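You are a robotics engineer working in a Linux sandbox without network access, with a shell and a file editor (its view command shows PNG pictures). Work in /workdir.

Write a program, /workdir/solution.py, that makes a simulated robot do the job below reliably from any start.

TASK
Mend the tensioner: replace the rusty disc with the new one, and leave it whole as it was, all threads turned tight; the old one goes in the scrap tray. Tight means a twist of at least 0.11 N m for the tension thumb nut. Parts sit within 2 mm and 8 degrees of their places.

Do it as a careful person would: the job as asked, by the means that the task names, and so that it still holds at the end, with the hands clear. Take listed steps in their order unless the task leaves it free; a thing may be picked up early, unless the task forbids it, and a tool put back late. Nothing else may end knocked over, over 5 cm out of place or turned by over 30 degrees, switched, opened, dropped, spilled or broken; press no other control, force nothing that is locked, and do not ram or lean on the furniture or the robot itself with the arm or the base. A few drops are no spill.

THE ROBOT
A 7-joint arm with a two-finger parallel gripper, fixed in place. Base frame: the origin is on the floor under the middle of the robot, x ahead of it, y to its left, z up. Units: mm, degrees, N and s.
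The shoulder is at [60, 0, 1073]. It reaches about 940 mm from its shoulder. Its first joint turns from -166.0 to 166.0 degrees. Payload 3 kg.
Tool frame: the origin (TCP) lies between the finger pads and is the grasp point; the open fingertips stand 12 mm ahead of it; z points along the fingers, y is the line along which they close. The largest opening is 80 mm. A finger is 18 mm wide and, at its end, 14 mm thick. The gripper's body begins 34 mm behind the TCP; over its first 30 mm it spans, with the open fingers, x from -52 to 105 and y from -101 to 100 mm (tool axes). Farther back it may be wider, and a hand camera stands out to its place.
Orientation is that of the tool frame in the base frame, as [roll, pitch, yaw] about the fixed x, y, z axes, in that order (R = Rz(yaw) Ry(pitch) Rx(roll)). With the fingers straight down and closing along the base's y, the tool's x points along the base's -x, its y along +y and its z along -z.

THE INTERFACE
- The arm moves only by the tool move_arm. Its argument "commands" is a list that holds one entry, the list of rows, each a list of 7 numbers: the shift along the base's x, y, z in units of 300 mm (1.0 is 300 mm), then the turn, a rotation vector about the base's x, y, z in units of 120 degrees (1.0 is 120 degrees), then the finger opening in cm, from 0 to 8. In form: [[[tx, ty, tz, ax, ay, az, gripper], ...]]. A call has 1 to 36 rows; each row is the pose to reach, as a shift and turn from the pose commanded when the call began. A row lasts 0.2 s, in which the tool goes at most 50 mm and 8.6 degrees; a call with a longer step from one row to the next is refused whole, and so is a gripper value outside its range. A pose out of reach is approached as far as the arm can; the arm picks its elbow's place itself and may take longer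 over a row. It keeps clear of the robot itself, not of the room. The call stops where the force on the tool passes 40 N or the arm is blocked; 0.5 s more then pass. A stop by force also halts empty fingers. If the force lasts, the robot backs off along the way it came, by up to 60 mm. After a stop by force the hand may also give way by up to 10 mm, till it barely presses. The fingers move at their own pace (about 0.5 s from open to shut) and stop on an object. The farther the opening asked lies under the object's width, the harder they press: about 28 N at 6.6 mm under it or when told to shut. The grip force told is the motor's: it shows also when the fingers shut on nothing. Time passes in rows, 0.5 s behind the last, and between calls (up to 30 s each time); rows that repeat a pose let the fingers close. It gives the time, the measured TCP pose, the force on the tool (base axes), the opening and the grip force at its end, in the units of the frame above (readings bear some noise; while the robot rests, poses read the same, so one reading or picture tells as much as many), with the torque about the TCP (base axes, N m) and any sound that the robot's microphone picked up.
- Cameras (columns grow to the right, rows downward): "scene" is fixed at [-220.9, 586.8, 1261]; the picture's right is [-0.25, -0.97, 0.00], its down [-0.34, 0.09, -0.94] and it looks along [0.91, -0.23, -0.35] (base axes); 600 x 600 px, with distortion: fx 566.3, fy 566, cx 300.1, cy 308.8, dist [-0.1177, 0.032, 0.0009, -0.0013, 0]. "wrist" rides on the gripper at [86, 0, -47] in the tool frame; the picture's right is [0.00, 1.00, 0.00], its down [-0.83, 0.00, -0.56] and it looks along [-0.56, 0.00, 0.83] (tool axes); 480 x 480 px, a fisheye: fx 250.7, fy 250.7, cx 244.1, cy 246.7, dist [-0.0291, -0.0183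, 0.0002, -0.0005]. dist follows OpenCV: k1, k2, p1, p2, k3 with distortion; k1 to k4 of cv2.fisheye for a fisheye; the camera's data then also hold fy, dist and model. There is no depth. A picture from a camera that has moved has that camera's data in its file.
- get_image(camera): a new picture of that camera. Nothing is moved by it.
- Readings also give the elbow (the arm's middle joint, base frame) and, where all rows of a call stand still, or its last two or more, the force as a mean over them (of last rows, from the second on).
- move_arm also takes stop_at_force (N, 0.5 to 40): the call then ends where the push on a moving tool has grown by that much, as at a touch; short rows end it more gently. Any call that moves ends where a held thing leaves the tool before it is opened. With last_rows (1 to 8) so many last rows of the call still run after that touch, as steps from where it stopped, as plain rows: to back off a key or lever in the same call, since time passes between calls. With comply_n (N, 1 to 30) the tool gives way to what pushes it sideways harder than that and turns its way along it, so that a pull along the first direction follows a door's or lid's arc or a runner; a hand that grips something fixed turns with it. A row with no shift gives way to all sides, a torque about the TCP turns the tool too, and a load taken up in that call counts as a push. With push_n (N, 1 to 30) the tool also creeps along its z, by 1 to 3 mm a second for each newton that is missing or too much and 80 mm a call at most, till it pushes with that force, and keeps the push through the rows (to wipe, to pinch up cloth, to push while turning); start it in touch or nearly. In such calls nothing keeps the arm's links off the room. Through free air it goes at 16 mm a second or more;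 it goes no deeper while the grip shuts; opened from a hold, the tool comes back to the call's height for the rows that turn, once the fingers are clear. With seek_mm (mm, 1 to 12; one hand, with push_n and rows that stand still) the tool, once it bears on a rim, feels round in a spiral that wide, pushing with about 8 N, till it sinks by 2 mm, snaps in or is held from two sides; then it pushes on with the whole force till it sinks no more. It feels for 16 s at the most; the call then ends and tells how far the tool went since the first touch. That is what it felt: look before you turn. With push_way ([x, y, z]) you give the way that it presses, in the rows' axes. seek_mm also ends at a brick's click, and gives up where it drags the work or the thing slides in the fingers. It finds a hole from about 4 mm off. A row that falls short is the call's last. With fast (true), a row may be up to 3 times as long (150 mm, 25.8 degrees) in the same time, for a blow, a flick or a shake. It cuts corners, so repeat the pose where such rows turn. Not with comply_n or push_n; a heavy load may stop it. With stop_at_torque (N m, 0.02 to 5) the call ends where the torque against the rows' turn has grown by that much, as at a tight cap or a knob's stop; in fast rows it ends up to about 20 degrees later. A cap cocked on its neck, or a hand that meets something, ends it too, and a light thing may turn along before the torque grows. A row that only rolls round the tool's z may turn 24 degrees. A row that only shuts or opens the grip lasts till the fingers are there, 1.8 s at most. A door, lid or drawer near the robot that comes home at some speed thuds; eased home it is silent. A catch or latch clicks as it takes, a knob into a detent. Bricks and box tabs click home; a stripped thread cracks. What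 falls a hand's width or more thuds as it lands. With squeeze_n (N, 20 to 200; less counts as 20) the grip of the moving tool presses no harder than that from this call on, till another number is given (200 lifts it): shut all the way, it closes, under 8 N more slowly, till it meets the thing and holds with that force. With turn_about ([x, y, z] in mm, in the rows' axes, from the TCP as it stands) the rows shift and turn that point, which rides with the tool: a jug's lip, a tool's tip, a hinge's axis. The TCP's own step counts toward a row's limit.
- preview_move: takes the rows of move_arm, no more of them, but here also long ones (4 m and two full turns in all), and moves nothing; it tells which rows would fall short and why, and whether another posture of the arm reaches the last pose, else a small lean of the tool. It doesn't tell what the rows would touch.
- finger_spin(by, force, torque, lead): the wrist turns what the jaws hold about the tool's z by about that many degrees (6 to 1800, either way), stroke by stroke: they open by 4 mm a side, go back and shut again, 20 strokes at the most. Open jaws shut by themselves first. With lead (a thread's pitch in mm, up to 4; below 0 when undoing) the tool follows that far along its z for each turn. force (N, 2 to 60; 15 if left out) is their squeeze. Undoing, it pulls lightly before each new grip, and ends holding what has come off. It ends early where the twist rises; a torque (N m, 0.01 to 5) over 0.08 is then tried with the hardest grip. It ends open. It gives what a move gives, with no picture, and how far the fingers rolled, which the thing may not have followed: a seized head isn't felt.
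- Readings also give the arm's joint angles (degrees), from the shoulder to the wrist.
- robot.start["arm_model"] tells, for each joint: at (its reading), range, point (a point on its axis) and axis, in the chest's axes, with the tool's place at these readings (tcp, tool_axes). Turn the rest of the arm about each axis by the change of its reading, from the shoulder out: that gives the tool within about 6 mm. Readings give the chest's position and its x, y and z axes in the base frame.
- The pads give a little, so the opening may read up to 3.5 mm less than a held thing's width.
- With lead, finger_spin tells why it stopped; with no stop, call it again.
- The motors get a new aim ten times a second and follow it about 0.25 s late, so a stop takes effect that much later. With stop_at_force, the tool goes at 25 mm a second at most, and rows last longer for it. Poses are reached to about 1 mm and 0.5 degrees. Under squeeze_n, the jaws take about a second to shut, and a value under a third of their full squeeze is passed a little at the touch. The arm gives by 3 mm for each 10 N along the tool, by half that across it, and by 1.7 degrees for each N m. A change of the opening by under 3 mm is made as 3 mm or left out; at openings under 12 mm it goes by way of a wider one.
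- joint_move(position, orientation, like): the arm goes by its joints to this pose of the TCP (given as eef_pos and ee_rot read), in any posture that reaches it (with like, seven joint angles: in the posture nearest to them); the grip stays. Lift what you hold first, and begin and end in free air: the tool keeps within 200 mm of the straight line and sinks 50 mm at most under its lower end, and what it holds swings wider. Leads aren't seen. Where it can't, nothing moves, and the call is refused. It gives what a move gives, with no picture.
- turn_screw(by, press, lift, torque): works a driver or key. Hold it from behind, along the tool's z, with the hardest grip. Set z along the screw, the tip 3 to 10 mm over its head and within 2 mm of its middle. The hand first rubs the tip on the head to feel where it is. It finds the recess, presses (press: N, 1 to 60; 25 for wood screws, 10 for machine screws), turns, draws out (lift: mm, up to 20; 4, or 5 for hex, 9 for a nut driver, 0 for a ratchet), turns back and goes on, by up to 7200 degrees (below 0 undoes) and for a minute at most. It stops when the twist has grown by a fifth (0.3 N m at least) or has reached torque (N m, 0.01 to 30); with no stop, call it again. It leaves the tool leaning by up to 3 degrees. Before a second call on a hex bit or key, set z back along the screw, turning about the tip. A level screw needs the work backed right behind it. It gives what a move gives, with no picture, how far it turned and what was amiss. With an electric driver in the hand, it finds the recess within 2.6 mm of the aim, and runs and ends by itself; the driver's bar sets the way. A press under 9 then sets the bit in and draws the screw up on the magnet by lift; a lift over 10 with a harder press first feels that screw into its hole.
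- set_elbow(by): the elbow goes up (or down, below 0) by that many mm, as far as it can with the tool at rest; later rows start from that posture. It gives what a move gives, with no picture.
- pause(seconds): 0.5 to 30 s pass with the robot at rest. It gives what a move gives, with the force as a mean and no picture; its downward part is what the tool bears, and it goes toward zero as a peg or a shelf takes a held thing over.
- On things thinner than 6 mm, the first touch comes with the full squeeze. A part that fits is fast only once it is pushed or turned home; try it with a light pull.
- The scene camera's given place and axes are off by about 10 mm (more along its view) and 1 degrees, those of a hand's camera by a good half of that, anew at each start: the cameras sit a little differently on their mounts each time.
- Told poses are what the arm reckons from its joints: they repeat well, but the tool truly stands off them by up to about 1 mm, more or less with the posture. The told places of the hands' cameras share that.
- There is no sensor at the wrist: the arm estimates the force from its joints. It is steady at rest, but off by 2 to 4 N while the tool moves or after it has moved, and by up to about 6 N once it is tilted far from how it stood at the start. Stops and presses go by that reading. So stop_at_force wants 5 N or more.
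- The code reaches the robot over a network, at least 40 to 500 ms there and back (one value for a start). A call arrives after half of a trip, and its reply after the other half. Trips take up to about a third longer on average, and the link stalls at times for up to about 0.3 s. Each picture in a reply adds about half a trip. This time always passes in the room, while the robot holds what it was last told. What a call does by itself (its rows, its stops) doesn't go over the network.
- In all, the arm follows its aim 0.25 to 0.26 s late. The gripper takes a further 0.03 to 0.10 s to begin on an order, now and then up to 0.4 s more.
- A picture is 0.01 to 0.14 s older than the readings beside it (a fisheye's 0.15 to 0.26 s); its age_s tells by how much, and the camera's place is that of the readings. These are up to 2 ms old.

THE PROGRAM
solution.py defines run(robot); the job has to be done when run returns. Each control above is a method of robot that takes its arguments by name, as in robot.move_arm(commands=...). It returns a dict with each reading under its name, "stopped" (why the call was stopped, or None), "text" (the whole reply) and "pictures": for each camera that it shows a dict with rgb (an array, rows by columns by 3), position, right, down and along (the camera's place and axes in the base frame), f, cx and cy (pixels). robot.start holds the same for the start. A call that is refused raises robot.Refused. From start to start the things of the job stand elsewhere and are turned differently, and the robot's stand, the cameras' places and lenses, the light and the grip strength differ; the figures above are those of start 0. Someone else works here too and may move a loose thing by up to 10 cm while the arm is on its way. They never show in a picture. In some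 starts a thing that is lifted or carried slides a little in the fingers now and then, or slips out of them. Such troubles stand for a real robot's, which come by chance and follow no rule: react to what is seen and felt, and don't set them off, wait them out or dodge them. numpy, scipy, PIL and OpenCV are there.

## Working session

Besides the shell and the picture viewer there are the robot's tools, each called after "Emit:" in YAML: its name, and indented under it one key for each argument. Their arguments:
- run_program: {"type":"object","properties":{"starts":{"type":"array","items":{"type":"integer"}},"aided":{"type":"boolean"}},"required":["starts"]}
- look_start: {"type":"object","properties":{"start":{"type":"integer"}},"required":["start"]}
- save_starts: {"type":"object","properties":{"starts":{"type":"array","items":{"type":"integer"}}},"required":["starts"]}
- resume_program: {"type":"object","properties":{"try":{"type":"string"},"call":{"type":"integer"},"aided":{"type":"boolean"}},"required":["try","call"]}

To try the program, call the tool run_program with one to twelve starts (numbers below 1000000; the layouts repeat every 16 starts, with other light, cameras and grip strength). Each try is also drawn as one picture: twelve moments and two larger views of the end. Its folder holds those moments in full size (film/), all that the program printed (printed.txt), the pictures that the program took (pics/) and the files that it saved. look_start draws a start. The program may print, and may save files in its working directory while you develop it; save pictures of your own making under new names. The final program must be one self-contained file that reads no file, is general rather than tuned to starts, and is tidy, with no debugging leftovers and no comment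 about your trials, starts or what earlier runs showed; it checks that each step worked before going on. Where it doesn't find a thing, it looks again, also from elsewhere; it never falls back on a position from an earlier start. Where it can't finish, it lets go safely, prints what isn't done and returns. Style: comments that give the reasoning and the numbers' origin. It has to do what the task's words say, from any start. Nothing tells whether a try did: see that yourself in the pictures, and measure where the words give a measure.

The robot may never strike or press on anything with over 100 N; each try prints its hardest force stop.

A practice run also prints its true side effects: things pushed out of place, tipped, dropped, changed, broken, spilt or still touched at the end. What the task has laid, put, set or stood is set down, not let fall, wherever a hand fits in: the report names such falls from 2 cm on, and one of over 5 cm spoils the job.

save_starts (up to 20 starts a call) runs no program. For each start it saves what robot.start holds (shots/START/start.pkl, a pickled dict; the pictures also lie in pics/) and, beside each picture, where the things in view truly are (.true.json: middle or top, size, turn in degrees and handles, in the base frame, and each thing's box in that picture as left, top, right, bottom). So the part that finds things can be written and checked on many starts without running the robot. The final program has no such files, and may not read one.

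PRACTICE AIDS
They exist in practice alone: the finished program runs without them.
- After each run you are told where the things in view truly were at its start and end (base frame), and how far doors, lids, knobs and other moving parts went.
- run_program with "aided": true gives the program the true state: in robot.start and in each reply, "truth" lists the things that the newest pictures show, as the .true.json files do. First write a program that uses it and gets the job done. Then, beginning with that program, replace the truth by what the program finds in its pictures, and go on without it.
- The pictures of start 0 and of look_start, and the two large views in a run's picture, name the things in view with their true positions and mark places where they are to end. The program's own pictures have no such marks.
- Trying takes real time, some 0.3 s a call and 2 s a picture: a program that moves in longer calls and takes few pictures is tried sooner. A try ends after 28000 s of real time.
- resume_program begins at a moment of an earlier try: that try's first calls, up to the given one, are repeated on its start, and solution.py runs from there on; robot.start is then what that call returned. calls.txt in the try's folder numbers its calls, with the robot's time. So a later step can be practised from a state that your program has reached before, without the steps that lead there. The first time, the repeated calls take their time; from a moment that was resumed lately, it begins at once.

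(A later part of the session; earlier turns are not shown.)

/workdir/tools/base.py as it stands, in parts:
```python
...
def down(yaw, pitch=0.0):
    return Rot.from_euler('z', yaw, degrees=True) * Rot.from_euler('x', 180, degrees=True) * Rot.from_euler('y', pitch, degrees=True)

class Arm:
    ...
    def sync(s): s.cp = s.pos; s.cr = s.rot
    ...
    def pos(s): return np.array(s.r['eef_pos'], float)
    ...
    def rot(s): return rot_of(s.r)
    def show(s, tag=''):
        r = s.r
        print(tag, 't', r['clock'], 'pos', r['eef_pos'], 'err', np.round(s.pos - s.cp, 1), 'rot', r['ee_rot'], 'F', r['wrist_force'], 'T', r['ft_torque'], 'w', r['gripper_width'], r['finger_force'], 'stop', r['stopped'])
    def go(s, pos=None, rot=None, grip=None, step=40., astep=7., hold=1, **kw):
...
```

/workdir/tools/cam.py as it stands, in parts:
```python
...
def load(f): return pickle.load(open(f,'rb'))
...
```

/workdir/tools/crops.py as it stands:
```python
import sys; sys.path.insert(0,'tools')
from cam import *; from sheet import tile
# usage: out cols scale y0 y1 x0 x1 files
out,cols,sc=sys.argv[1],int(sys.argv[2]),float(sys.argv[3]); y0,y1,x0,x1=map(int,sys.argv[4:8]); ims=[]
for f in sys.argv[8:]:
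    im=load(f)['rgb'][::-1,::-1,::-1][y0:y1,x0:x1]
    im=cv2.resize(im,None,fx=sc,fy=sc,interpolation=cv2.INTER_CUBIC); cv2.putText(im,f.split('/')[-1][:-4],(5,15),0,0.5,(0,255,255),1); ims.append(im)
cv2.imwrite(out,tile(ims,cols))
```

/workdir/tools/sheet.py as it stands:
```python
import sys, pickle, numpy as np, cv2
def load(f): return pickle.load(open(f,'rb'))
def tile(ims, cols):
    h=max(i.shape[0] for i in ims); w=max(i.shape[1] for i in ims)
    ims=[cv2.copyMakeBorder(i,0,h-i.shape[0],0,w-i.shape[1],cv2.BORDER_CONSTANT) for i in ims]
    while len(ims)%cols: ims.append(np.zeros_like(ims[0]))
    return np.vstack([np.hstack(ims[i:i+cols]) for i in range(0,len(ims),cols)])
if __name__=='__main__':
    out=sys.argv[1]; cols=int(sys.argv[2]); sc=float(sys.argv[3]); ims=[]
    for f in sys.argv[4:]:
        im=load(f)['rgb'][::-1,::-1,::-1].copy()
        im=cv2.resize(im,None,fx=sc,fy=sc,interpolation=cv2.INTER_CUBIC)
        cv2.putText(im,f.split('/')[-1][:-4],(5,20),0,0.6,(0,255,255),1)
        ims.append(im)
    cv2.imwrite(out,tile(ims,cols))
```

Emit:
resume_program:
  try: "runs/008_start0"
  call: 205
  aided: true

```text
start 0: the program ran to its end; ended at 885 s after 133 calls; force stops 0; side effects: tension knob is still touched; picture: runs/011_start0/film.png
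truly, at the start (base frame, mm): disc middle [426.0, 670.0, 842.0], turned -45.0 degrees; disc middle [541.0, 612.0, 889.0], turned -45.0 degrees; release washer middle [541.0, 612.0, 895.0], turned -45.0 degrees; beehive spring middle [541.0, 612.0, 907.0], turned -45.0 degrees; tension thumb nut middle [541.0, 612.0, 923.0], turned -45.0 degrees; rusty disc middle [541.0, 612.0, 884.0], turned -45.0 degrees; scrap tray top [581.0, 445.0, 824.0], turned -65.0 degrees
truly, at the end (base frame, mm): disc middle [541.0, 611.0, 885.0], turned -52.0 degrees; disc middle [541.0, 611.0, 889.0], turned -52.0 degrees; release washer middle [541.0, 611.0, 895.0], turned -52.0 degrees; beehive spring middle [541.0, 611.0, 907.0], turned -52.0 degrees; tension thumb nut middle [541.0, 611.0, 923.0], turned 160.0 degrees; rusty disc middle [582.0, 444.0, 826.0], turned -45.0 degrees; scrap tray top [583.0, 444.0, 824.0], turned -65.0 degrees; tensioner block middle [541.0, 611.0, 874.0], turned -53.0 degrees; scrap tray middle [583.0, 444.0, 832.0], turned -65.0 degrees; pegboard middle [407.0, 732.0, 833.0], turned -45.0 degrees; belt pack middle [778.0, 665.0, 875.0], turned -39.0 degrees; belt pack middle [778.0, 665.0, 853.0], turned -42.0 degrees; belt pack middle [778.0, 665.0, 831.0], turned -45.0 degrees; polythene tube middle [354.0, 919.0, 820.0], its own corners [[230.0, 902.0, 820.0], [336.0, 795.0, 820.0], [477.0, 937.0, 820.0], [371.0, 1043.0, 820.0]], 100% lying open; belt pack middle [905.0, 537.0, 831.0], turned -49.0 degrees
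2 yaw -105.0 Tz [-0.05, -0.01, -0.11, -0.05, -0.04, 0.02, -0.06, -0.07] -0.046 (119.0, -45.0, 164.0)
-2 yaw -89.1 Tz [-0.06, -0.11, -0.23, -0.1, -0.12, -0.25, -0.27, -0.31] -0.181 (119.0, -45.0, 164.0)
shut t 707.5 pos [540.2, 611.3, 932.4] err [-0.2  0.2  0.3] rot [-179.1, 1.1, -89.1] F [-1.6, 2.7, -1.9] T [0.13, -0.12, -0.28] w 25.0 27.8 stop None
(119.0, -45.0, 164.0)
2 yaw -96.8 Tz [-0.15, -0.17, -0.23, -0.14] -0.173 (112.0, -45.0, 157.0)
2 yaw -104.9 Tz [-0.05, -0.09, -0.02, -0.07] -0.058 (107.0, -46.0, 153.0)
2 yaw -112.7 Tz [-0.08, -0.16, -0.06, -0.19] -0.122 (106.0, -46.0, 152.0)
2 yaw -120.8 Tz [-0.14, -0.11, -0.16, -0.25] -0.165 (106.0, -46.0, 152.0)
2 yaw -128.8 Tz [-0.09, -0.1, 0.06, 0.22] 0.022 (105.0, -46.0, 151.0)
2 yaw -136.6 Tz [0.23, 0.28, 0.13, 0.16] 0.2 (99.0, -46.0, 145.0)
2 yaw -144.7 Tz [0.04, 0.22, 0.06, 0.19] 0.128 (92.0, -51.0, 143.0)
2 yaw -152.5 Tz [0.07, -0.01, 0.03, -0.07] 0.005 (85.0, -56.0, 141.0)
2 yaw -169.0 Tz [-0.26, -0.19, -0.15, -0.09, -0.07, -0.13, -0.2, -0.07] -0.145 (85.0, -56.0, 141.0)
shut t 789.9 pos [540.2, 610.7, 932.4] err [-0.2 -0.4  0.3] rot [179.1, 0.9, -169.1] F [1.2, -0.1, 0.0] T [0.18, 0.24, -0.06] w 25.2 28.1 stop None
(85.0, -56.0, 141.0)
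-2 yaw -161.6 Tz [-0.23, -0.32, -0.2, -0.26] -0.252 (86.0, -56.0, 142.0)
-2 yaw -153.4 Tz [-0.19, -0.2, -0.13, -0.05] -0.143 (87.0, -55.0, 142.0)
-2 yaw -145.5 Tz [0.08, 0.04, -0.15, -0.24] -0.068 (88.0, -55.0, 143.0)
-2 yaw -137.7 Tz [-0.36, -0.32, -0.23, -0.41] -0.33 (95.0, -54.0, 149.0)
-2 yaw -129.5 Tz [-0.14, -0.06, -0.35, -0.17] -0.18 (103.0, -53.0, 156.0)
-2 yaw -121.5 Tz [-0.25, -0.18, -0.2, 0.02] -0.152 (111.0, -53.0, 164.0)
-2 yaw -113.4 Tz [-0.06, -0.05, 0.04, 0.02] -0.012 (119.0, -53.0, 172.0)
-2 yaw -105.4 Tz [-0.01, 0.04, -0.05, 0.08] 0.015 (127.0, -53.0, 180.0)
-2 yaw -97.3 Tz [0.1, 0.09, 0.01, -0.05] 0.038 (135.0, -53.0, 188.0)
-2 yaw -89.5 Tz [0.05, 0.05, 0.18, 0.08] 0.09 (143.0, -53.0, 196.0)
-2 yaw -81.4 Tz [-0.01, -0.06, -0.06, -0.09] -0.055 (151.0, -53.0, 204.0)
-2 yaw -73.1 Tz [-0.13, -0.13, -0.06, -0.06] -0.095 (160.0, -52.0, 212.0)
```

```bash
cd /workdir; cut -c1-200 runs/011_start0/printed.txt | head -14
```

```text
2 yaw -105.0 Tz [-0.05, -0.01, -0.11, -0.05, -0.04, 0.02, -0.06, -0.07] -0.046 (119.0, -45.0, 164.0)
-2 yaw -89.1 Tz [-0.06, -0.11, -0.23, -0.1, -0.12, -0.25, -0.27, -0.31] -0.181 (119.0, -45.0, 164.0)
shut t 707.5 pos [540.2, 611.3, 932.4] err [-0.2  0.2  0.3] rot [-179.1, 1.1, -89.1] F [-1.6, 2.7, -1.9] T [0.13, -0.12, -0.28] w 25.0 27.8 stop None
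(119.0, -45.0, 164.0)
2 yaw -96.8 Tz [-0.15, -0.17, -0.23, -0.14] -0.173 (112.0, -45.0, 157.0)
2 yaw -104.9 Tz [-0.05, -0.09, -0.02, -0.07] -0.058 (107.0, -46.0, 153.0)
2 yaw -112.7 Tz [-0.08, -0.16, -0.06, -0.19] -0.122 (106.0, -46.0, 152.0)
2 yaw -120.8 Tz [-0.14, -0.11, -0.16, -0.25] -0.165 (106.0, -46.0, 152.0)
2 yaw -128.8 Tz [-0.09, -0.1, 0.06, 0.22] 0.022 (105.0, -46.0, 151.0)
2 yaw -136.6 Tz [0.23, 0.28, 0.13, 0.16] 0.2 (99.0, -46.0, 145.0)
2 yaw -144.7 Tz [0.04, 0.22, 0.06, 0.19] 0.128 (92.0, -51.0, 143.0)
2 yaw -152.5 Tz [0.07, -0.01, 0.03, -0.07] 0.005 (85.0, -56.0, 141.0)
2 yaw -169.0 Tz [-0.26, -0.19, -0.15, -0.09, -0.07, -0.13, -0.2, -0.07] -0.145 (85.0, -56.0, 141.0)
shut t 789.9 pos [540.2, 610.7, 932.4] err [-0.2 -0.4  0.3] rot [179.1, 0.9, -169.1] F [1.2, -0.1, 0.0] T [0.18, 0.24, -0.06] w 25.2 28.1 stop None
```

```bash
cd /workdir; cat > tools/exp7.py <<'EOF'
def run(robot):
    a = Arm(robot); a.grip = 0
    def tr():
        r = robot.get_image(camera='wrist')
        d = {t['name'][-3:]: t.get('yaw') for t in r['truth']}
        return d.get('nut'), d.get('her'), d.get('nut') - d.get('her')
    for i in range(9):
        a.go(grip=0, hold=5, squeeze_n=200); t0 = a.r['ft_torque'][2]; w = a.r['gripper_width']
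        a.go(rot=a.cr * Rot.from_euler('z', 4, degrees=True), astep=2, hold=0); t1 = a.r['ft_torque'][2]
        a.go(hold=1); t2 = a.r['ft_torque'][2]; y = a.r['ee_rot'][2]
        a.go(grip=34, hold=3); t3 = a.r['ft_torque'][2]
        print('w', w, 'shut', t0, 'twisted', t1, 'held', t2, 'open', t3, 'diff', round(t1 - t3, 2), round(t2 - t3, 2), y, a.r['ee_rot'][2], tr())
EOF
cat tools/base.py tools/exp7.py > solution.py
```

```text
(no output)
```

Emit:
resume_program:
  try: "runs/008_start0"
  call: 205
  aided: true

```text
start 0: the program ran to its end; ended at 744 s after 45 calls; force stops 0; side effects: none; picture: runs/012_start0/film.png
truly, at the start (base frame, mm): disc middle [426.0, 670.0, 842.0], turned -45.0 degrees; disc middle [541.0, 612.0, 889.0], turned -45.0 degrees; release washer middle [541.0, 612.0, 895.0], turned -45.0 degrees; beehive spring middle [541.0, 612.0, 907.0], turned -45.0 degrees; tension thumb nut middle [541.0, 612.0, 923.0], turned -45.0 degrees; rusty disc middle [541.0, 612.0, 884.0], turned -45.0 degrees; scrap tray top [581.0, 445.0, 824.0], turned -65.0 degrees
truly, at the end (base frame, mm): disc middle [540.0, 611.0, 884.0], turned -45.0 degrees; disc middle [540.0, 611.0, 889.0], turned -45.0 degrees; release washer middle [541.0, 611.0, 895.0], turned -45.0 degrees; beehive spring middle [541.0, 611.0, 907.0], turned -45.0 degrees; tension thumb nut middle [540.0, 611.0, 923.0], turned 107.0 degrees; rusty disc middle [582.0, 444.0, 826.0], turned -45.0 degrees; scrap tray top [583.0, 444.0, 824.0], turned -65.0 degrees; tensioner block middle [540.0, 611.0, 874.0], turned -45.0 degrees; scrap tray middle [583.0, 444.0, 832.0], turned -65.0 degrees; pegboard middle [407.0, 732.0, 833.0], turned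 -45.0 degrees; belt pack middle [778.0, 665.0, 875.0], turned -39.0 degrees; belt pack middle [778.0, 665.0, 853.0], turned -42.0 degrees; belt pack middle [778.0, 665.0, 831.0], turned -45.0 degrees; polythene tube middle [354.0, 919.0, 820.0], its own corners [[230.0, 902.0, 820.0], [336.0, 795.0, 820.0], [477.0, 937.0, 820.0], [371.0, 1043.0, 820.0]], 100% lying open; belt pack middle [905.0, 537.0, 831.0], turned -49.0 degrees
w 25.0 shut -0.14 twisted 0.16 held 0.12 open -0.05 diff 0.21 0.17 -92.8 -93.4 (115.0, -45.0, 160.0)
w 25.0 shut 0.0 twisted 0.35 held 0.18 open 0.06 diff 0.29 0.12 -96.7 -97.2 (112.0, -45.0, 157.0)
w 25.0 shut 0.07 twisted 0.3 held 0.18 open 0.06 diff 0.24 0.12 -100.9 -101.0 (109.0, -45.0, 154.0)
w 25.0 shut -0.06 twisted 0.37 held 0.19 open 0.04 diff 0.33 0.15 -104.8 -105.4 (108.0, -45.0, 153.0)
w 25.2 shut 0.12 twisted 0.1 held 0.01 open -0.11 diff 0.21 0.12 -108.9 -109.4 (107.0, -45.0, 152.0)
w 25.2 shut -0.1 twisted -0.1 held -0.14 open -0.25 diff 0.15 0.11 -113.1 -113.1 (107.0, -45.0, 152.0)
w 25.1 shut -0.22 twisted 0.0 held -0.08 open -0.1 diff 0.1 0.02 -117.0 -117.0 (107.0, -45.0, 152.0)
w 24.9 shut -0.1 twisted 0.02 held -0.07 open -0.18 diff 0.2 0.11 -121.2 -121.2 (107.0, -45.0, 152.0)
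w 24.5 shut -0.19 twisted 0.05 held -0.2 open 0.03 diff 0.02 -0.23 -124.8 -125.2 (107.0, -45.0, 152.0)
```

```bash
cd /workdir
cat > tools/aided.py <<'EOF'
class Aided(Arm):
    def go(s, *a, **k):
        r = Arm.go(s, *a, **k)
        if not r['stopped'] and not k:
            s.cp = s.cp + 0.2 * (s.pos - s.cp); s.cr = Rot.from_rotvec(0.2 * (s.rot * s.cr.inv()).as_rotvec()) * s.cr
        s.watch(); return r
    held = None; last = {}; rel = None
    def key(s, t):
        n = t['name']
        if n == 'disc':
            c = np.array(t['centre'])
            if 'new' not in s.last and c[2] < 860: return 'new'
            if 'disc' not in s.last: return 'disc'
            return min(('new', 'disc'), key=lambda k: np.linalg.norm(np.array(s.last[k]['centre']) - c) + 200 * (abs(s.last[k]['tilt'] - t['tilt']) > 120) if k in s.last else 1e9)
        if n == 'scrap tray': return 'tray' if 'top' in t else None
        return {'release washer': 'washer', 'beehive spring': 'spring', 'tension thumb nut': 'nut', 'rusty disc': 'rusty', 'tensioner block': 'block', 'pegboard': 'board', 'tensioner leaflet': 'leaflet'}.get(n)
    def watch(s, r=None):
        r = r or s.r
        for l in r['text'].split('\n'):
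            if not l.startswith(('clock', 'eef', 'ee_rot', 'wrist_f', 'ft_t', 'gripper_w', 'finger_f', 'joint', 'elbow', 'chest', 'mean f', 'the tool went', 'fingers rolled', 'strokes')) and 'as much as was asked' not in l and 'it sank' not in l and 'camera' not in l and 'picture' not in l: print('  TEXT', r.get('clock'), l[:150])
        for t in r.get('truth') or []:
            k = s.key(t)
            if not k: continue
            c = np.array(t.get('centre', t.get('top')))
            if k == s.held:
                rel = np.r_[s.rot.inv().apply(c - s.pos), t['tilt']]
                if s.rel is None or np.abs(rel - s.rel).max() > 1.6: print('  INHAND', s.r['clock'], k, np.round(rel, 1), 'w', s.r['gripper_width'], 'at', s.pos); s.rel = rel
            elif k in s.last and (np.linalg.norm(c - s.last[k].get('centre', s.last[k].get('top'))) > 2.5): print('  MOVED', s.r['clock'], k, s.last[k].get('centre', s.last[k].get('top')), s.last[k]['yaw'], '->', c, t['yaw'], t.get('tilt'))
            s.last[k] = t
    def snap(s, name, cam='wrist'):
        d = Arm.snap(s, name, cam); s.watch(dict(truth=d['truth'], text='clock')); return d
    def xy(s, k): return np.array([*s.last[k].get('centre', s.last[k].get('top'))[:2], 0])

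class Lost(Exception): pass
def reach(z): return 88 + np.sqrt(719 ** 2 - (z + 207 - 1073) ** 2) - 8
def within(P):
    d = P[:2] - [60, 0]; n = np.linalg.norm(d)
    return np.r_[np.array([60, 0]) + d * min(1, reach(P[2]) / n), P[2]]

def run(robot):
    a = Aided(robot); a.watch()
    try: job(robot, a)
    except Lost as e:
        print('LOST', e); a.held = None
        a.go(a.cp + Z * max(0, 1000 - a.cp[2]), D); a.snap('lost0'); a.snap('lost_scene', 'scene')
        a.go(within(a.xy('washer') * 0 + a.cp - 40 * V + Z * 80), D); a.snap('lost1')
        print({k: (t.get('centre'), t.get('tilt')) for k, t in a.last.items()})
D = down(225)
def job(robot, a):
    T = a.xy('nut')
    a.go(a.cp + Z * max(0, 1160 - a.cp[2]))
    a.go(within(T + Z * 1150 - 60 * V - 30 * U), D); a.snap('s0'); T = a.xy('nut')
    a.go(within(T + Z * 1050 - 40 * V - 140 * U), D); a.snap('s1'); T = a.xy('nut')
    for i, (du, dv, z, yaw) in enumerate([(0, 0, 1020, 225), (0, 0, 960, 225), (0, 0, 960, 140), (0, 0, 960, 310), (0, 0, 960, 395), (0, 0, 1020, 395), (50, -30, 975, 310), (-50, -30, 975, 225), (50, -30, 975, 225)]):
        if abs((down(yaw) * a.cr.inv()).magnitude()) > 2.5: a.go(rot=D)
        a.go(within(T + du * U + dv * V + Z * z), down(yaw), astep=8); a.snap(f'c{i}'); T = a.xy('nut')
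    a.go(T + Z * 955, D, grip=0, hold=3, squeeze_n=60); a.snap('closed')
    a.go(T + Z * 935, D, step=2, stop_at_force=7, hold=0); print('nut top', a.pos[2] - 12)
    a.go(T + Z * 955, D); a.go(grip=42, hold=3); a.go(T + Z * 929.5, D, step=8); a.snap('nut_at')
    a.held = 'nut'; tot = 0
    for i in range(5):
        a.r = robot.finger_spin(by=-1800, lead=-1.0, force=20); a.sync(); a.watch(); tot += a.r['fingers rolled']
        if a.r['stopped']: break
    a.show(f'unscrewed {tot}'); a.grip = 0
    def check(name, w):
        if abs(a.r['gripper_width'] - w) > 2: raise Lost(f'{name} w {a.r["gripper_width"]} at {a.pos} t {a.r["clock"]}')
    a.go(a.cp + Z * 20, step=6, squeeze_n=60); check('nut', 25)
    a.go(rot=down(310)) if abs((D * a.cr.inv()).magnitude()) > 2 else None
    a.go(T + Z * 960, D); a.snap('nut_up'); check('nut', 25)
    T = a.xy('washer'); B = a.xy('new')
    parks = {n: B + U * u + V * -75 for n, u in dict(nut=-135, spring=-85, washer=-35, disc=15).items()}
    def put(P, z, w, name, R=D):
        a.go(P + Z * 960, R); check(name, w); a.go(P + Z * (z + 8), R, step=25); check(name, w)
        a.go(P + Z * (z - 4), R, step=2, stop_at_force=7, hold=0); check(name, w); print('put', name, a.pos - P); a.snap(name + '_put')
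        a.go(grip=w + 10, hold=3); a.held = None
        a.go(P + Z * (z + 50), R, step=10); a.snap(name + '_left'); a.go(P + Z * 965, R)
    put(parks['nut'], 833.5, 25, 'nut')
    for name, z, w, foot in [('spring', 911, 19, 898), ('washer', 905.3, 23, 892), ('disc', 899.5, 30, 887), ('rusty', 894.4, 30, 882)]:
        a.go(T + Z * 965, D, grip=w + 15); a.snap(name + '_above'); T = a.xy(name)
        a.go(T + Z * 950, D); a.go(T + Z * (z + 8), D, step=20); a.go(T + Z * z, D, step=3, stop_at_force=9, hold=0)
        a.go(grip=0, hold=6); a.held = name; a.rel = None; a.snap(name + '_shut'); check(name, w)
        a.go(T + Z * 960, D, step=8); a.snap(name + '_up'); check(name, w)
        if name != 'rusty': put(parks[name], 820 + z - foot, w, name)
    S = a.xy('tray'); a.go(S + Z * 1000, D); a.snap('tray0'); S = a.xy('tray'); check('rusty', 30)
    obs = [T + 15 * (U * np.cos(t) + V * np.sin(t)) for t in np.arange(0, 6.3, .5)] + [T + U * 255 + V * v for v in range(-150, 80, 10)] + [T + U * u + V * 90 for u in range(50, 260, 10)]
    def clear(yaw):
        q = down(yaw).inv().apply(np.array(obs) - S)
        return min(np.hypot(np.maximum(0, np.maximum(x0 - q[:, 0], q[:, 0] - x1)), np.maximum(0, np.abs(q[:, 1]) - y)).min() for x0, x1, y in [(-52, 35, 101), (35, 108, 30)])
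    yaw = max(range(135, 330, 10), key=lambda y: min(clear(y), 25) - .02 * abs(y - 225)); print('tray yaw', yaw, clear(yaw))
    a.go(S + Z * 1000, down(yaw)); a.snap('tray1')
    put(S, 836.5, 30, 'rusty', down(yaw))
    for name, dz, w, z in [('new', 12, 30, 894), ('disc', 12.7, 30, 899.5), ('washer', 13, 23, 905), ('spring', 13, 19, 911), ('nut', 13.5, 25, 929)]:
        P = a.xy(name); zp = (840 if name == 'new' else 820) + dz
        a.go(P + Z * 965, D, grip=w + 15); a.snap(name + '_high'); P = a.xy(name); a.go(P + Z * (zp + 45), D); a.snap(name + '_over'); P = a.xy(name)
        a.go(P + Z * (zp + 15), D); a.go(P + Z * zp, D, step=5, stop_at_force=9, hold=0)
        a.go(grip=0, hold=6); a.held = name; a.rel = None; a.snap(name + '_shut2'); check(name, w)
        a.go(P + Z * (zp + 15), D, step=5); check(name, w)
        a.go(P + Z * 965, D); check(name, w); a.go(T + Z * 965, D); a.snap(name + '_post'); check(name, w)
        if 'block' in a.last and np.linalg.norm(a.xy('block') - T) > 1.5: T = a.xy('block')
        a.go(T + Z * 945, D, step=8); check(name, w)
        a.go(T + Z * 928, D, step=1.5, stop_at_force=7, hold=0); print('touch', name, np.round(a.pos - T, 1), (a.r['stopped'] or '')[:30]); check(name, w)
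        if name == 'nut' and a.pos[2] < 937.5: break
        a.r = robot.move_arm(commands=[[[0, 0, 0, 0, 0, 0, 0]] * 3], push_n=5, seek_mm=4); a.sync(); a.watch(); print('seek', np.round(a.pos - T, 1))
        if name == 'nut': break
        a.snap(name + '_seated'); a.go(grip=w + 12, hold=3); a.held = None; a.go(T + Z * 965, D, step=10); a.snap(name + '_done')
    tot = 0
    for i in range(5):
        a.r = robot.finger_spin(by=1800, lead=1.0, force=20, torque=0.2); a.sync(); a.watch(); tot += a.r['fingers rolled']
        if a.r['stopped']: break
    a.show(f'tight {tot}'); print(a.last['nut']['yaw'], a.last['washer']['yaw'])
    for i in range(2):
        a.go(grip=0, hold=5, squeeze_n=200); t0 = a.r['ft_torque'][2]
        a.go(rot=a.cr * Rot.from_euler('z', 4, degrees=True), astep=2, hold=0); t1 = a.r['ft_torque'][2]
        a.go(grip=36, hold=3); print('twist', t0, t1, a.r['ft_torque'][2], a.last['nut']['yaw'], a.last['washer']['yaw'])
    a.held = None; a.go(a.cp + Z * 40, step=10); a.snap('end')
EOF
cat tools/base.py tools/aided.py > solution.py
```

```text
(no output)
```

Emit:
run_program:
  starts: [8,5,10,3]
  aided: true

```text
start 8: the program ran to its end; ended at 669 s after 219 calls; force stops 0; side effects: none; picture: runs/013_start8/film.png
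truly, at the start (base frame, mm): disc middle [391.0, 705.0, 842.0], turned -45.0 degrees; disc middle [506.0, 647.0, 889.0], turned -45.0 degrees; release washer middle [506.0, 647.0, 895.0], turned -45.0 degrees; beehive spring middle [506.0, 647.0, 907.0], turned -45.0 degrees; tension thumb nut middle [506.0, 647.0, 923.0], turned -45.0 degrees; rusty disc middle [506.0, 647.0, 884.0], turned -45.0 degrees; scrap tray top [566.0, 525.0, 824.0], turned -47.0 degrees
truly, at the end (base frame, mm): 
nut top 931.3
  INHAND 113.1 nut [0.3 0.5 5.7 0. ] w 38.4 at [505.4 646.8 931.7]
  TEXT 215.6 stopped: it has come off its thread and is still held
  INHAND 215.6 nut [-1.  -0.1  7.4  1. ] w 24.6 at [505.3 646.9 941.4]
unscrewed -2190.0 t 215.6 pos [505.3, 646.9, 941.4] err [0. 0. 0.] rot [179.7, -0.7, 78.0] F [-0.5, 0.9, -1.6] T [0.0, -0.14, 0.03] w 24.6 20.0 stop it has come off its thread and is still held
put nut [-3.07575951e-01  4.73593129e-01  8.34200000e+02]
  INHAND 249.8 spring [0.4 0.1 3.4 1. ] w 18.5 at [505.4 647.2 910.4]
put spring [1.23708499e+00 2.28932188e-01 8.32400000e+02]
  INHAND 277.6 washer [-0.   0.3 10.2  0. ] w 22.3 at [505.2 646.8 905.2]
put washer [ 1.81745931e-01 -1.57287525e-02  8.33000000e+02]
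  INHAND 303.2 disc [ 0.3 -0.3  9.3  0. ] w 29.6 at [505.  647.4 899.3]
put disc [ 5.26406871e-01 -1.60389693e-01  8.32200000e+02]
  INHAND 328.5 rusty [  0.   -0.3   9.4 180. ] w 29.6 at [504.8 647.2 894.4]
tray yaw 265 26.208214295578284
put rusty [1.000e+00 4.000e-01 8.363e+02]
touch new [-5.000e-01  1.000e-01  9.278e+02] 
seek [-7.000e-01 -5.000e-01  8.941e+02]
touch disc [-3.000e-01  1.000e-01  9.282e+02] 
seek [ 0.000e+00 -2.000e-01  8.995e+02]
touch washer [3.000e-01 0.000e+00 9.278e+02] 
seek [ 8.000e-01 -3.000e-01  9.044e+02]
touch spring [-5.000e-01 -4.000e-01  9.275e+02] 
seek [ 2.000e-01 -1.000e+00  9.105e+02]
touch nut [-5.000e-01 -4.000e-01  9.354e+02] stopped in row 11: the force o
  TEXT 655.9 stopped: the twist at the wrist rose to the torque asked for
tight 2176.0 t 655.9 pos [505.0, 646.9, 928.8] err [0. 0. 0.] rot [-179.9, -0.4, -94.7] F [-0.7, 0.4, 0.4] T [0.1, -0.11, 0.05] w 38.4 0.1 stop the twist at the wrist rose to the torque asked for
135.0 -45.0
twist 0.1 0.22 -0.14 135.0 -45.0
twist -0.09 0.3 -0.04 135.0 -45.0

start 5: the program crashed; ended at 0 s after 1 calls; force stops 0; side effects: none; picture: runs/013_start5/film.png
truly, at the start (base frame, mm): disc middle [426.0, 599.0, 842.0], turned -45.0 degrees; disc middle [541.0, 541.0, 889.0], turned -45.0 degrees; release washer middle [541.0, 541.0, 895.0], turned -45.0 degrees; beehive spring middle [541.0, 541.0, 907.0], turned -45.0 degrees; tension thumb nut middle [541.0, 541.0, 923.0], turned -45.0 degrees; rusty disc middle [541.0, 541.0, 884.0], turned -45.0 degrees; scrap tray top [605.0, 372.0, 824.0], turned -66.0 degrees; scrap tray middle [605.0, 372.0, 832.0], turned -66.0 degrees; tensioner block middle [541.0, 541.0, 874.0], turned -45.0 degrees; tensioner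 leaflet middle [840.0, 174.0, 953.0], turned -48.0 degrees
truly, at the end (base frame, mm): disc middle [426.0, 599.0, 842.0], turned -45.0 degrees; disc middle [541.0, 541.0, 889.0], turned -45.0 degrees; release washer middle [541.0, 541.0, 895.0], turned -45.0 degrees; beehive spring middle [541.0, 541.0, 907.0], turned -45.0 degrees; tension thumb nut middle [541.0, 541.0, 923.0], turned -45.0 degrees; rusty disc middle [541.0, 541.0, 884.0], turned -45.0 degrees; scrap tray top [605.0, 372.0, 824.0], turned -66.0 degrees; scrap tray middle [605.0, 372.0, 832.0], turned -66.0 degrees; tensioner block middle [541.0, 541.0, 874.0], turned -45.0 degrees; tensioner leaflet middle [840.0, 174.0, 953.0], turned -48.0 degrees
Traceback (most recent call last):
  File "solution.py", line 87, in run
    try: job(robot, a)
         ~~~^^^^^^^^^^
  File "solution.py", line 96, in job
    a.go(a.cp + Z * max(0, 1160 - a.cp[2]))
    ~~~~^^^^^^^^^^^^^^^^^^^^^^^^^^^^^^^^^^^
  File "solution.py", line 48, in go
    r = Arm.go(s, *a, **k)
  File "solution.py", line 30, in go
    s.r = s.robot.move_arm(commands=[[[float(v) for v in r] for r in rows]], **kw)
          ~~~~~~~~~~~~~~~~^^^^^^^^^^^^^^^^^^^^^^^^^^^^^^^^^^^^^^^^^^^^^^^^^^^^^^^^
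Refused: 8.01 is not a number from 0 to 8

start 10: the program ran to its end; ended at 632 s after 220 calls; force stops 0; side effects: none; picture: runs/013_start10/film.png
truly, at the start (base frame, mm): disc middle [462.0, 493.0, 842.0], turned -45.0 degrees; disc middle [576.0, 435.0, 889.0], turned -45.0 degrees; release washer middle [576.0, 435.0, 895.0], turned -45.0 degrees; beehive spring middle [576.0, 435.0, 907.0], turned -45.0 degrees; tension thumb nut middle [576.0, 435.0, 923.0], turned -45.0 degrees; rusty disc middle [576.0, 435.0, 884.0], turned -45.0 degrees; scrap tray top [494.0, 363.0, 824.0], turned -132.0 degrees
truly, at the end (base frame, mm): disc middle [576.0, 435.0, 884.0], turned -44.0 degrees; disc middle [575.0, 435.0, 889.0], turned -45.0 degrees; release washer middle [575.0, 435.0, 895.0], turned -46.0 degrees; beehive spring middle [575.0, 435.0, 907.0], turned -47.0 degrees; tension thumb nut middle [576.0, 435.0, 923.0], turned 114.0 degrees; rusty disc middle [494.0, 363.0, 826.0], turned -45.0 degrees; scrap tray top [494.0, 363.0, 824.0], turned -132.0 degrees; tensioner block middle [576.0, 435.0, 874.0], turned -45.0 degrees; scrap tray middle [494.0, 363.0, 832.0], turned -132.0 degrees; pegboard middle [442.0, 555.0, 833.0], turned -45.0 degrees; belt pack middle [813.0, 488.0, 875.0], turned -39.0 degrees; belt pack middle [813.0, 488.0, 853.0], turned -42.0 degrees; belt pack middle [813.0, 488.0, 831.0], turned -45.0 degrees; tensioner leaflet middle [780.0, 130.0, 953.0], turned -38.0 degrees; polythene tube middle [389.0, 742.0, 820.0], its own corners [[265.0, 725.0, 820.0], [371.0, 619.0, 820.0], [513.0, 760.0, 820.0], [407.0, 866.0, 820.0]], 100% lying open; belt pack middle [940.0, 361.0, 831.0],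 turned -49.0 degrees
.5, -0.7, -1.1] T [0.25, -0.11, 0.07] w 24.5 18.5 stop it has come off its thread and is still held
  INHAND 219.8 nut [ 0.7 -1.1  2.3  1. ] w 24.3 at [574.7 434.8 956.3]
  INHAND 223.1 nut [-1.  -0.4  3.3  0. ] w 24.3 at [576.  435.6 959.3]
put nut [3.92424049e-01 1.73593129e-01 8.31700000e+02]
  INHAND 231.1 nut [1.  0.3 4.8 0. ] w 35.3 at [313.9 535.5 831.8]
  INHAND 242.5 spring [-0.3 -0.   3.7  0. ] w 18.6 at [575.8 434.8 910.7]
put spring [3.70849898e-02 6.28932188e-01 8.32500000e+02]
  INHAND 263.5 washer [ 1.  -0.8 10.7  0. ] w 22.4 at [576.1 435.2 905.7]
  INHAND 271.1 washer [ 0.6  1.  10.4  0. ] w 22.4 at [384.1 464.7 833.4]
put washer [-1.18254069e-01 -1.57287525e-02  8.33400000e+02]
  INHAND 283.5 disc [-0.1 -0.1  9.5  0. ] w 29.6 at [575.9 435.  899.5]
put disc [ 1.26406871e-01 -2.60389693e-01  8.32500000e+02]
  INHAND 303.8 rusty [ 5.0e-01 -1.0e-01  9.6e+00  1.8e+02] w 29.6 at [576.3 435.5 894.6]
tray yaw 225 42.23149253775183
put rusty [ 3.000e-01 -1.000e-01  8.365e+02]
  INHAND 325.8 new [ 1.0e-01 -1.0e-01  9.2e+00  1.8e+02] w 29.6 at [462.  493.1 852.2]
touch new [ 3.00e-01 -1.00e-01  9.28e+02] 
seek [-3.000e-01  1.000e-01  8.938e+02]
  INHAND 353.0 disc [-0.7 -0.   9.9  0. ] w 29.6 at [418.5 429.5 832.9]
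touch disc [-2.000e-01 -1.000e-01  9.285e+02] 
seek [-4.000e-01 -3.000e-01  8.998e+02]
  INHAND 378.4 washer [-0.8  0.7 10.1  1. ] w 22.4 at [382.9 465.  833.1]
touch washer [0.000e+00 3.000e-01 9.389e+02] stopped in row 8: the force on
seek [-8.00e-01 -5.00e-01  9.05e+02]
  INHAND 406.0 spring [-0.2  0.2  4.4  0. ] w 18.6 at [349.  500.7 833.4]
touch spring [-5.000e-01  1.000e-01  9.276e+02] 
seek [-7.000e-01 -5.000e-01  9.115e+02]
  INHAND 433.2 nut [-1.4  0.7  5.5  0. ] w 24.3 at [312.5 534.5 833.5]
  INHAND 441.9 nut [-1.1 -0.9  5.9  0. ] w 24.3 at [575.6 434.9 939.9]
touch nut [-4.000e-01 -1.000e-01  9.399e+02] stopped in row 8: the force on
seek [-1.100e+00 -2.000e-01  9.356e+02]
  INHAND 508.7 nut [-0.1  1.2 15.   0. ] w 38.2 at [574.6 434.5 942. ]
  INHAND 574.3 nut [-0.   1.4 18.7  0. ] w 38.2 at [574.3 434.5 942.7]
  TEXT 620.9 stopped: the twist at the wrist rose to the torque asked for
  INHAND 620.9 nut [-3.6 -0.5 17.7  0. ] w 38.2 at [573.2 432.3 940.7]
tight 2191.0 t 620.9 pos [573.2, 432.3, 940.7] err [0. 0. 0.] rot [-178.4, 0.4, -120.8] F [-0.1, -0.2, -1.1] T [0.15, -0.04, 0.0] w 38.2 0.0 stop the twist at the wrist rose to the torque asked for
115.0 -46.0
twist 0.03 0.15 0.0 114.0 -46.0
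twist 0.15 0.23 0.06 114.0 -46.0

start 3: the program ran to its end; ended at 664 s after 219 calls; force stops 0; side effects: none; picture: runs/013_start3/film.png
truly, at the start (base frame, mm): disc middle [426.0, 528.0, 842.0], turned -45.0 degrees; disc middle [541.0, 470.0, 889.0], turned -45.0 degrees; release washer middle [541.0, 470.0, 895.0], turned -45.0 degrees; beehive spring middle [541.0, 470.0, 907.0], turned -45.0 degrees; tension thumb nut middle [541.0, 470.0, 923.0], turned -45.0 degrees; rusty disc middle [541.0, 470.0, 884.0], turned -45.0 degrees; scrap tray top [689.0, 361.0, 824.0], turned -41.0 degrees; pegboard middle [407.0, 590.0, 833.0], turned -45.0 degrees
truly, at the end (base frame, mm): disc middle [541.0, 470.0, 884.0], turned -45.0 degrees; disc middle [541.0, 470.0, 889.0], turned -45.0 degrees; release washer middle [541.0, 470.0, 895.0], turned -45.0 degrees; beehive spring middle [542.0, 470.0, 907.0], turned -45.0 degrees; tension thumb nut middle [541.0, 470.0, 923.0], turned 107.0 degrees; rusty disc middle [690.0, 361.0, 826.0], turned -45.0 degrees; scrap tray top [690.0, 361.0, 824.0], turned -41.0 degrees; tensioner block middle [541.0, 470.0, 874.0], turned -45.0 degrees; pegboard middle [407.0, 590.0, 833.0], turned -45.0 degrees; scrap tray middle [690.0, 361.0, 832.0], turned -41.0 degrees; belt pack middle [778.0, 523.0, 875.0], turned -39.0 degrees; belt pack middle [778.0, 523.0, 853.0], turned -42.0 degrees; belt pack middle [778.0, 523.0, 831.0], turned -45.0 degrees; polythene tube middle [354.0, 778.0, 820.0], its own corners [[230.0, 760.0, 820.0], [336.0, 654.0, 820.0], [477.0, 795.0, 820.0], [371.0, 902.0, 820.0]], 100% lying open; belt pack middle [905.0, 396.0, 831.0], turned -49.0 degrees
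nut top 930.9
  INHAND 111.7 nut [-0.   0.3  5.7  0. ] w 38.5 at [540.7 470.1 931.7]
  TEXT 214.2 stopped: it has come off its thread and is still held
unscrewed -2190.0 t 214.2 pos [540.7, 470.5, 940.7] err [0. 0. 0.] rot [179.3, 0.7, 75.7] F [-0.3, 2.2, -1.2] T [-0.19, 0.0, -0.11] w 24.5 20.3 stop it has come off its thread and is still held
put nut [-1.07575951e-01 -6.26406871e-01  8.33600000e+02]
  INHAND 247.4 spring [0.1 0.1 3.6 0. ] w 18.4 at [541.2 470.  910.6]
put spring [7.37084990e-01 1.28932188e-01 8.32600000e+02]
  INHAND 272.7 washer [0.  0.  9.6 0. ] w 22.2 at [541.  470.  904.6]
  INHAND 275.6 washer [-0.3 -0.3 13.   0. ] w 22.1 at [540.6 470.  960. ]
put washer [-1.18254069e-01  8.42712475e-02  8.36300000e+02]
  INHAND 298.7 disc [-0.3  0.1  8.5  0. ] w 29.6 at [540.9 469.7 898.5]
put disc [6.26406871e-01 3.39610307e-01 8.32100000e+02]
  INHAND 310.4 disc [-1.6  0.1 10.1  0. ] w 39.5 at [383.9 463.8 832.1]
  INHAND 325.3 rusty [ -0.4  -0.4   9.7 180. ] w 29.5 at [540.5 470.  894.7]
  MOVED 331.1 leaflet [837.0, 94.0, 953.0] -48.0 -> [842.  85. 953.] -48.0 0
tray yaw 225 0.0
put rusty [ 2.000e-01 -1.000e-01  8.367e+02]
  INHAND 354.9 new [ -0.   -0.4   9.2 180. ] w 29.5 at [425.7 528.3 852.2]
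touch new [1.000e-01 6.000e-01 9.382e+02] stopped in row 9: the force on
seek [-6.000e-01  5.000e-01  8.942e+02]
  INHAND 386.1 disc [ 0.1 -0.2 10.1  0. ] w 29.6 at [384.9 465.2 833.1]
touch disc [5.00e-01 2.00e-01 9.28e+02] 
seek [2.000e-01 1.000e+00 9.001e+02]
  INHAND 418.7 washer [ 0.4 -0.2  9.5  0. ] w 22.2 at [349.2 500.4 832.5]
touch washer [5.000e-01 2.000e-01 9.276e+02] 
seek [2.000e-01 1.200e+00 9.042e+02]
  INHAND 451.9 spring [ 0.1 -0.2  3.9  1. ] w 18.4 at [313.9 535.2 832.9]
touch spring [ 3.000e-01 -4.000e-01  9.278e+02] 
seek [4.000e-01 9.000e-01 9.109e+02]
  INHAND 484.3 nut [0.5 0.2 5.5 0. ] w 24.3 at [278.5 570.2 833.5]
touch nut [4.000e-01 6.000e-01 9.356e+02] stopped in row 8: the force on
  TEXT 651.0 stopped: the twist at the wrist rose to the torque asked for
tight 2186.0 t 651.0 pos [540.6, 469.6, 928.4] err [0. 0. 0.] rot [179.7, 1.0, -120.0] F [-0.1, 1.1, 0.2] T [0.0, -0.02, -0.1] w 38.5 0.2 stop the twist at the wrist rose to the torque asked for
114.0 -45.0
twist -0.05 0.21 -0.02 110.0 -45.0
twist 0.11 0.34 0.03 107.0 -45.0
```

```bash
cd /workdir; head -8 runs/013_start10/printed.txt | cut -c1-220; python3 - <<'EOF'
import sys; sys.path.insert(0,'tools')
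from cam import *; from sheet import tile
ims=[]
for s in (8,10,3):
  for n in ['s0','s1','c3','tray0']:
    p=load(f'runs/013_start{s}/{n}.pkl')
    im=p['rgb'][::-1,::-1,::-1].copy(); cv2.putText(im,f'{s} {n}',(5,20),0,0.6,(0,255,255),1); ims.append(im)
cv2.imwrite('view/s1.png',tile(ims,4))
EOF
```

```text
  MOVED 25.4 leaflet [795.0, 147.0, 953.0] -43.0 -> [784. 133. 953.] -39.0 0
  MOVED 28.5 leaflet [784.0, 133.0, 953.0] -39.0 -> [779. 131. 953.] -37.0 0
nut top 930.3
  INHAND 107.5 nut [0.5 1.7 4.6 0. ] w 38.4 at [574.3 434.9 930.6]
  TEXT 213.6 stopped: it has come off its thread and is still held
  INHAND 213.6 nut [-0.1  1.4  1.2  0. ] w 24.5 at [574.6 434.4 936.2]
unscrewed -2190.0 t 213.6 pos [574.6, 434.4, 936.2] err [0. 0. 0.] rot [179.8, 1.1, 78.2] F [0.5, -0.7, -1.1] T [0.25, -0.11, 0.07] w 24.5 18.5 stop it has come off its thread and is still held
  INHAND 219.8 nut [ 0.7 -1.1  2.3  1. ] w 24.3 at [574.7 434.8 956.3]
```

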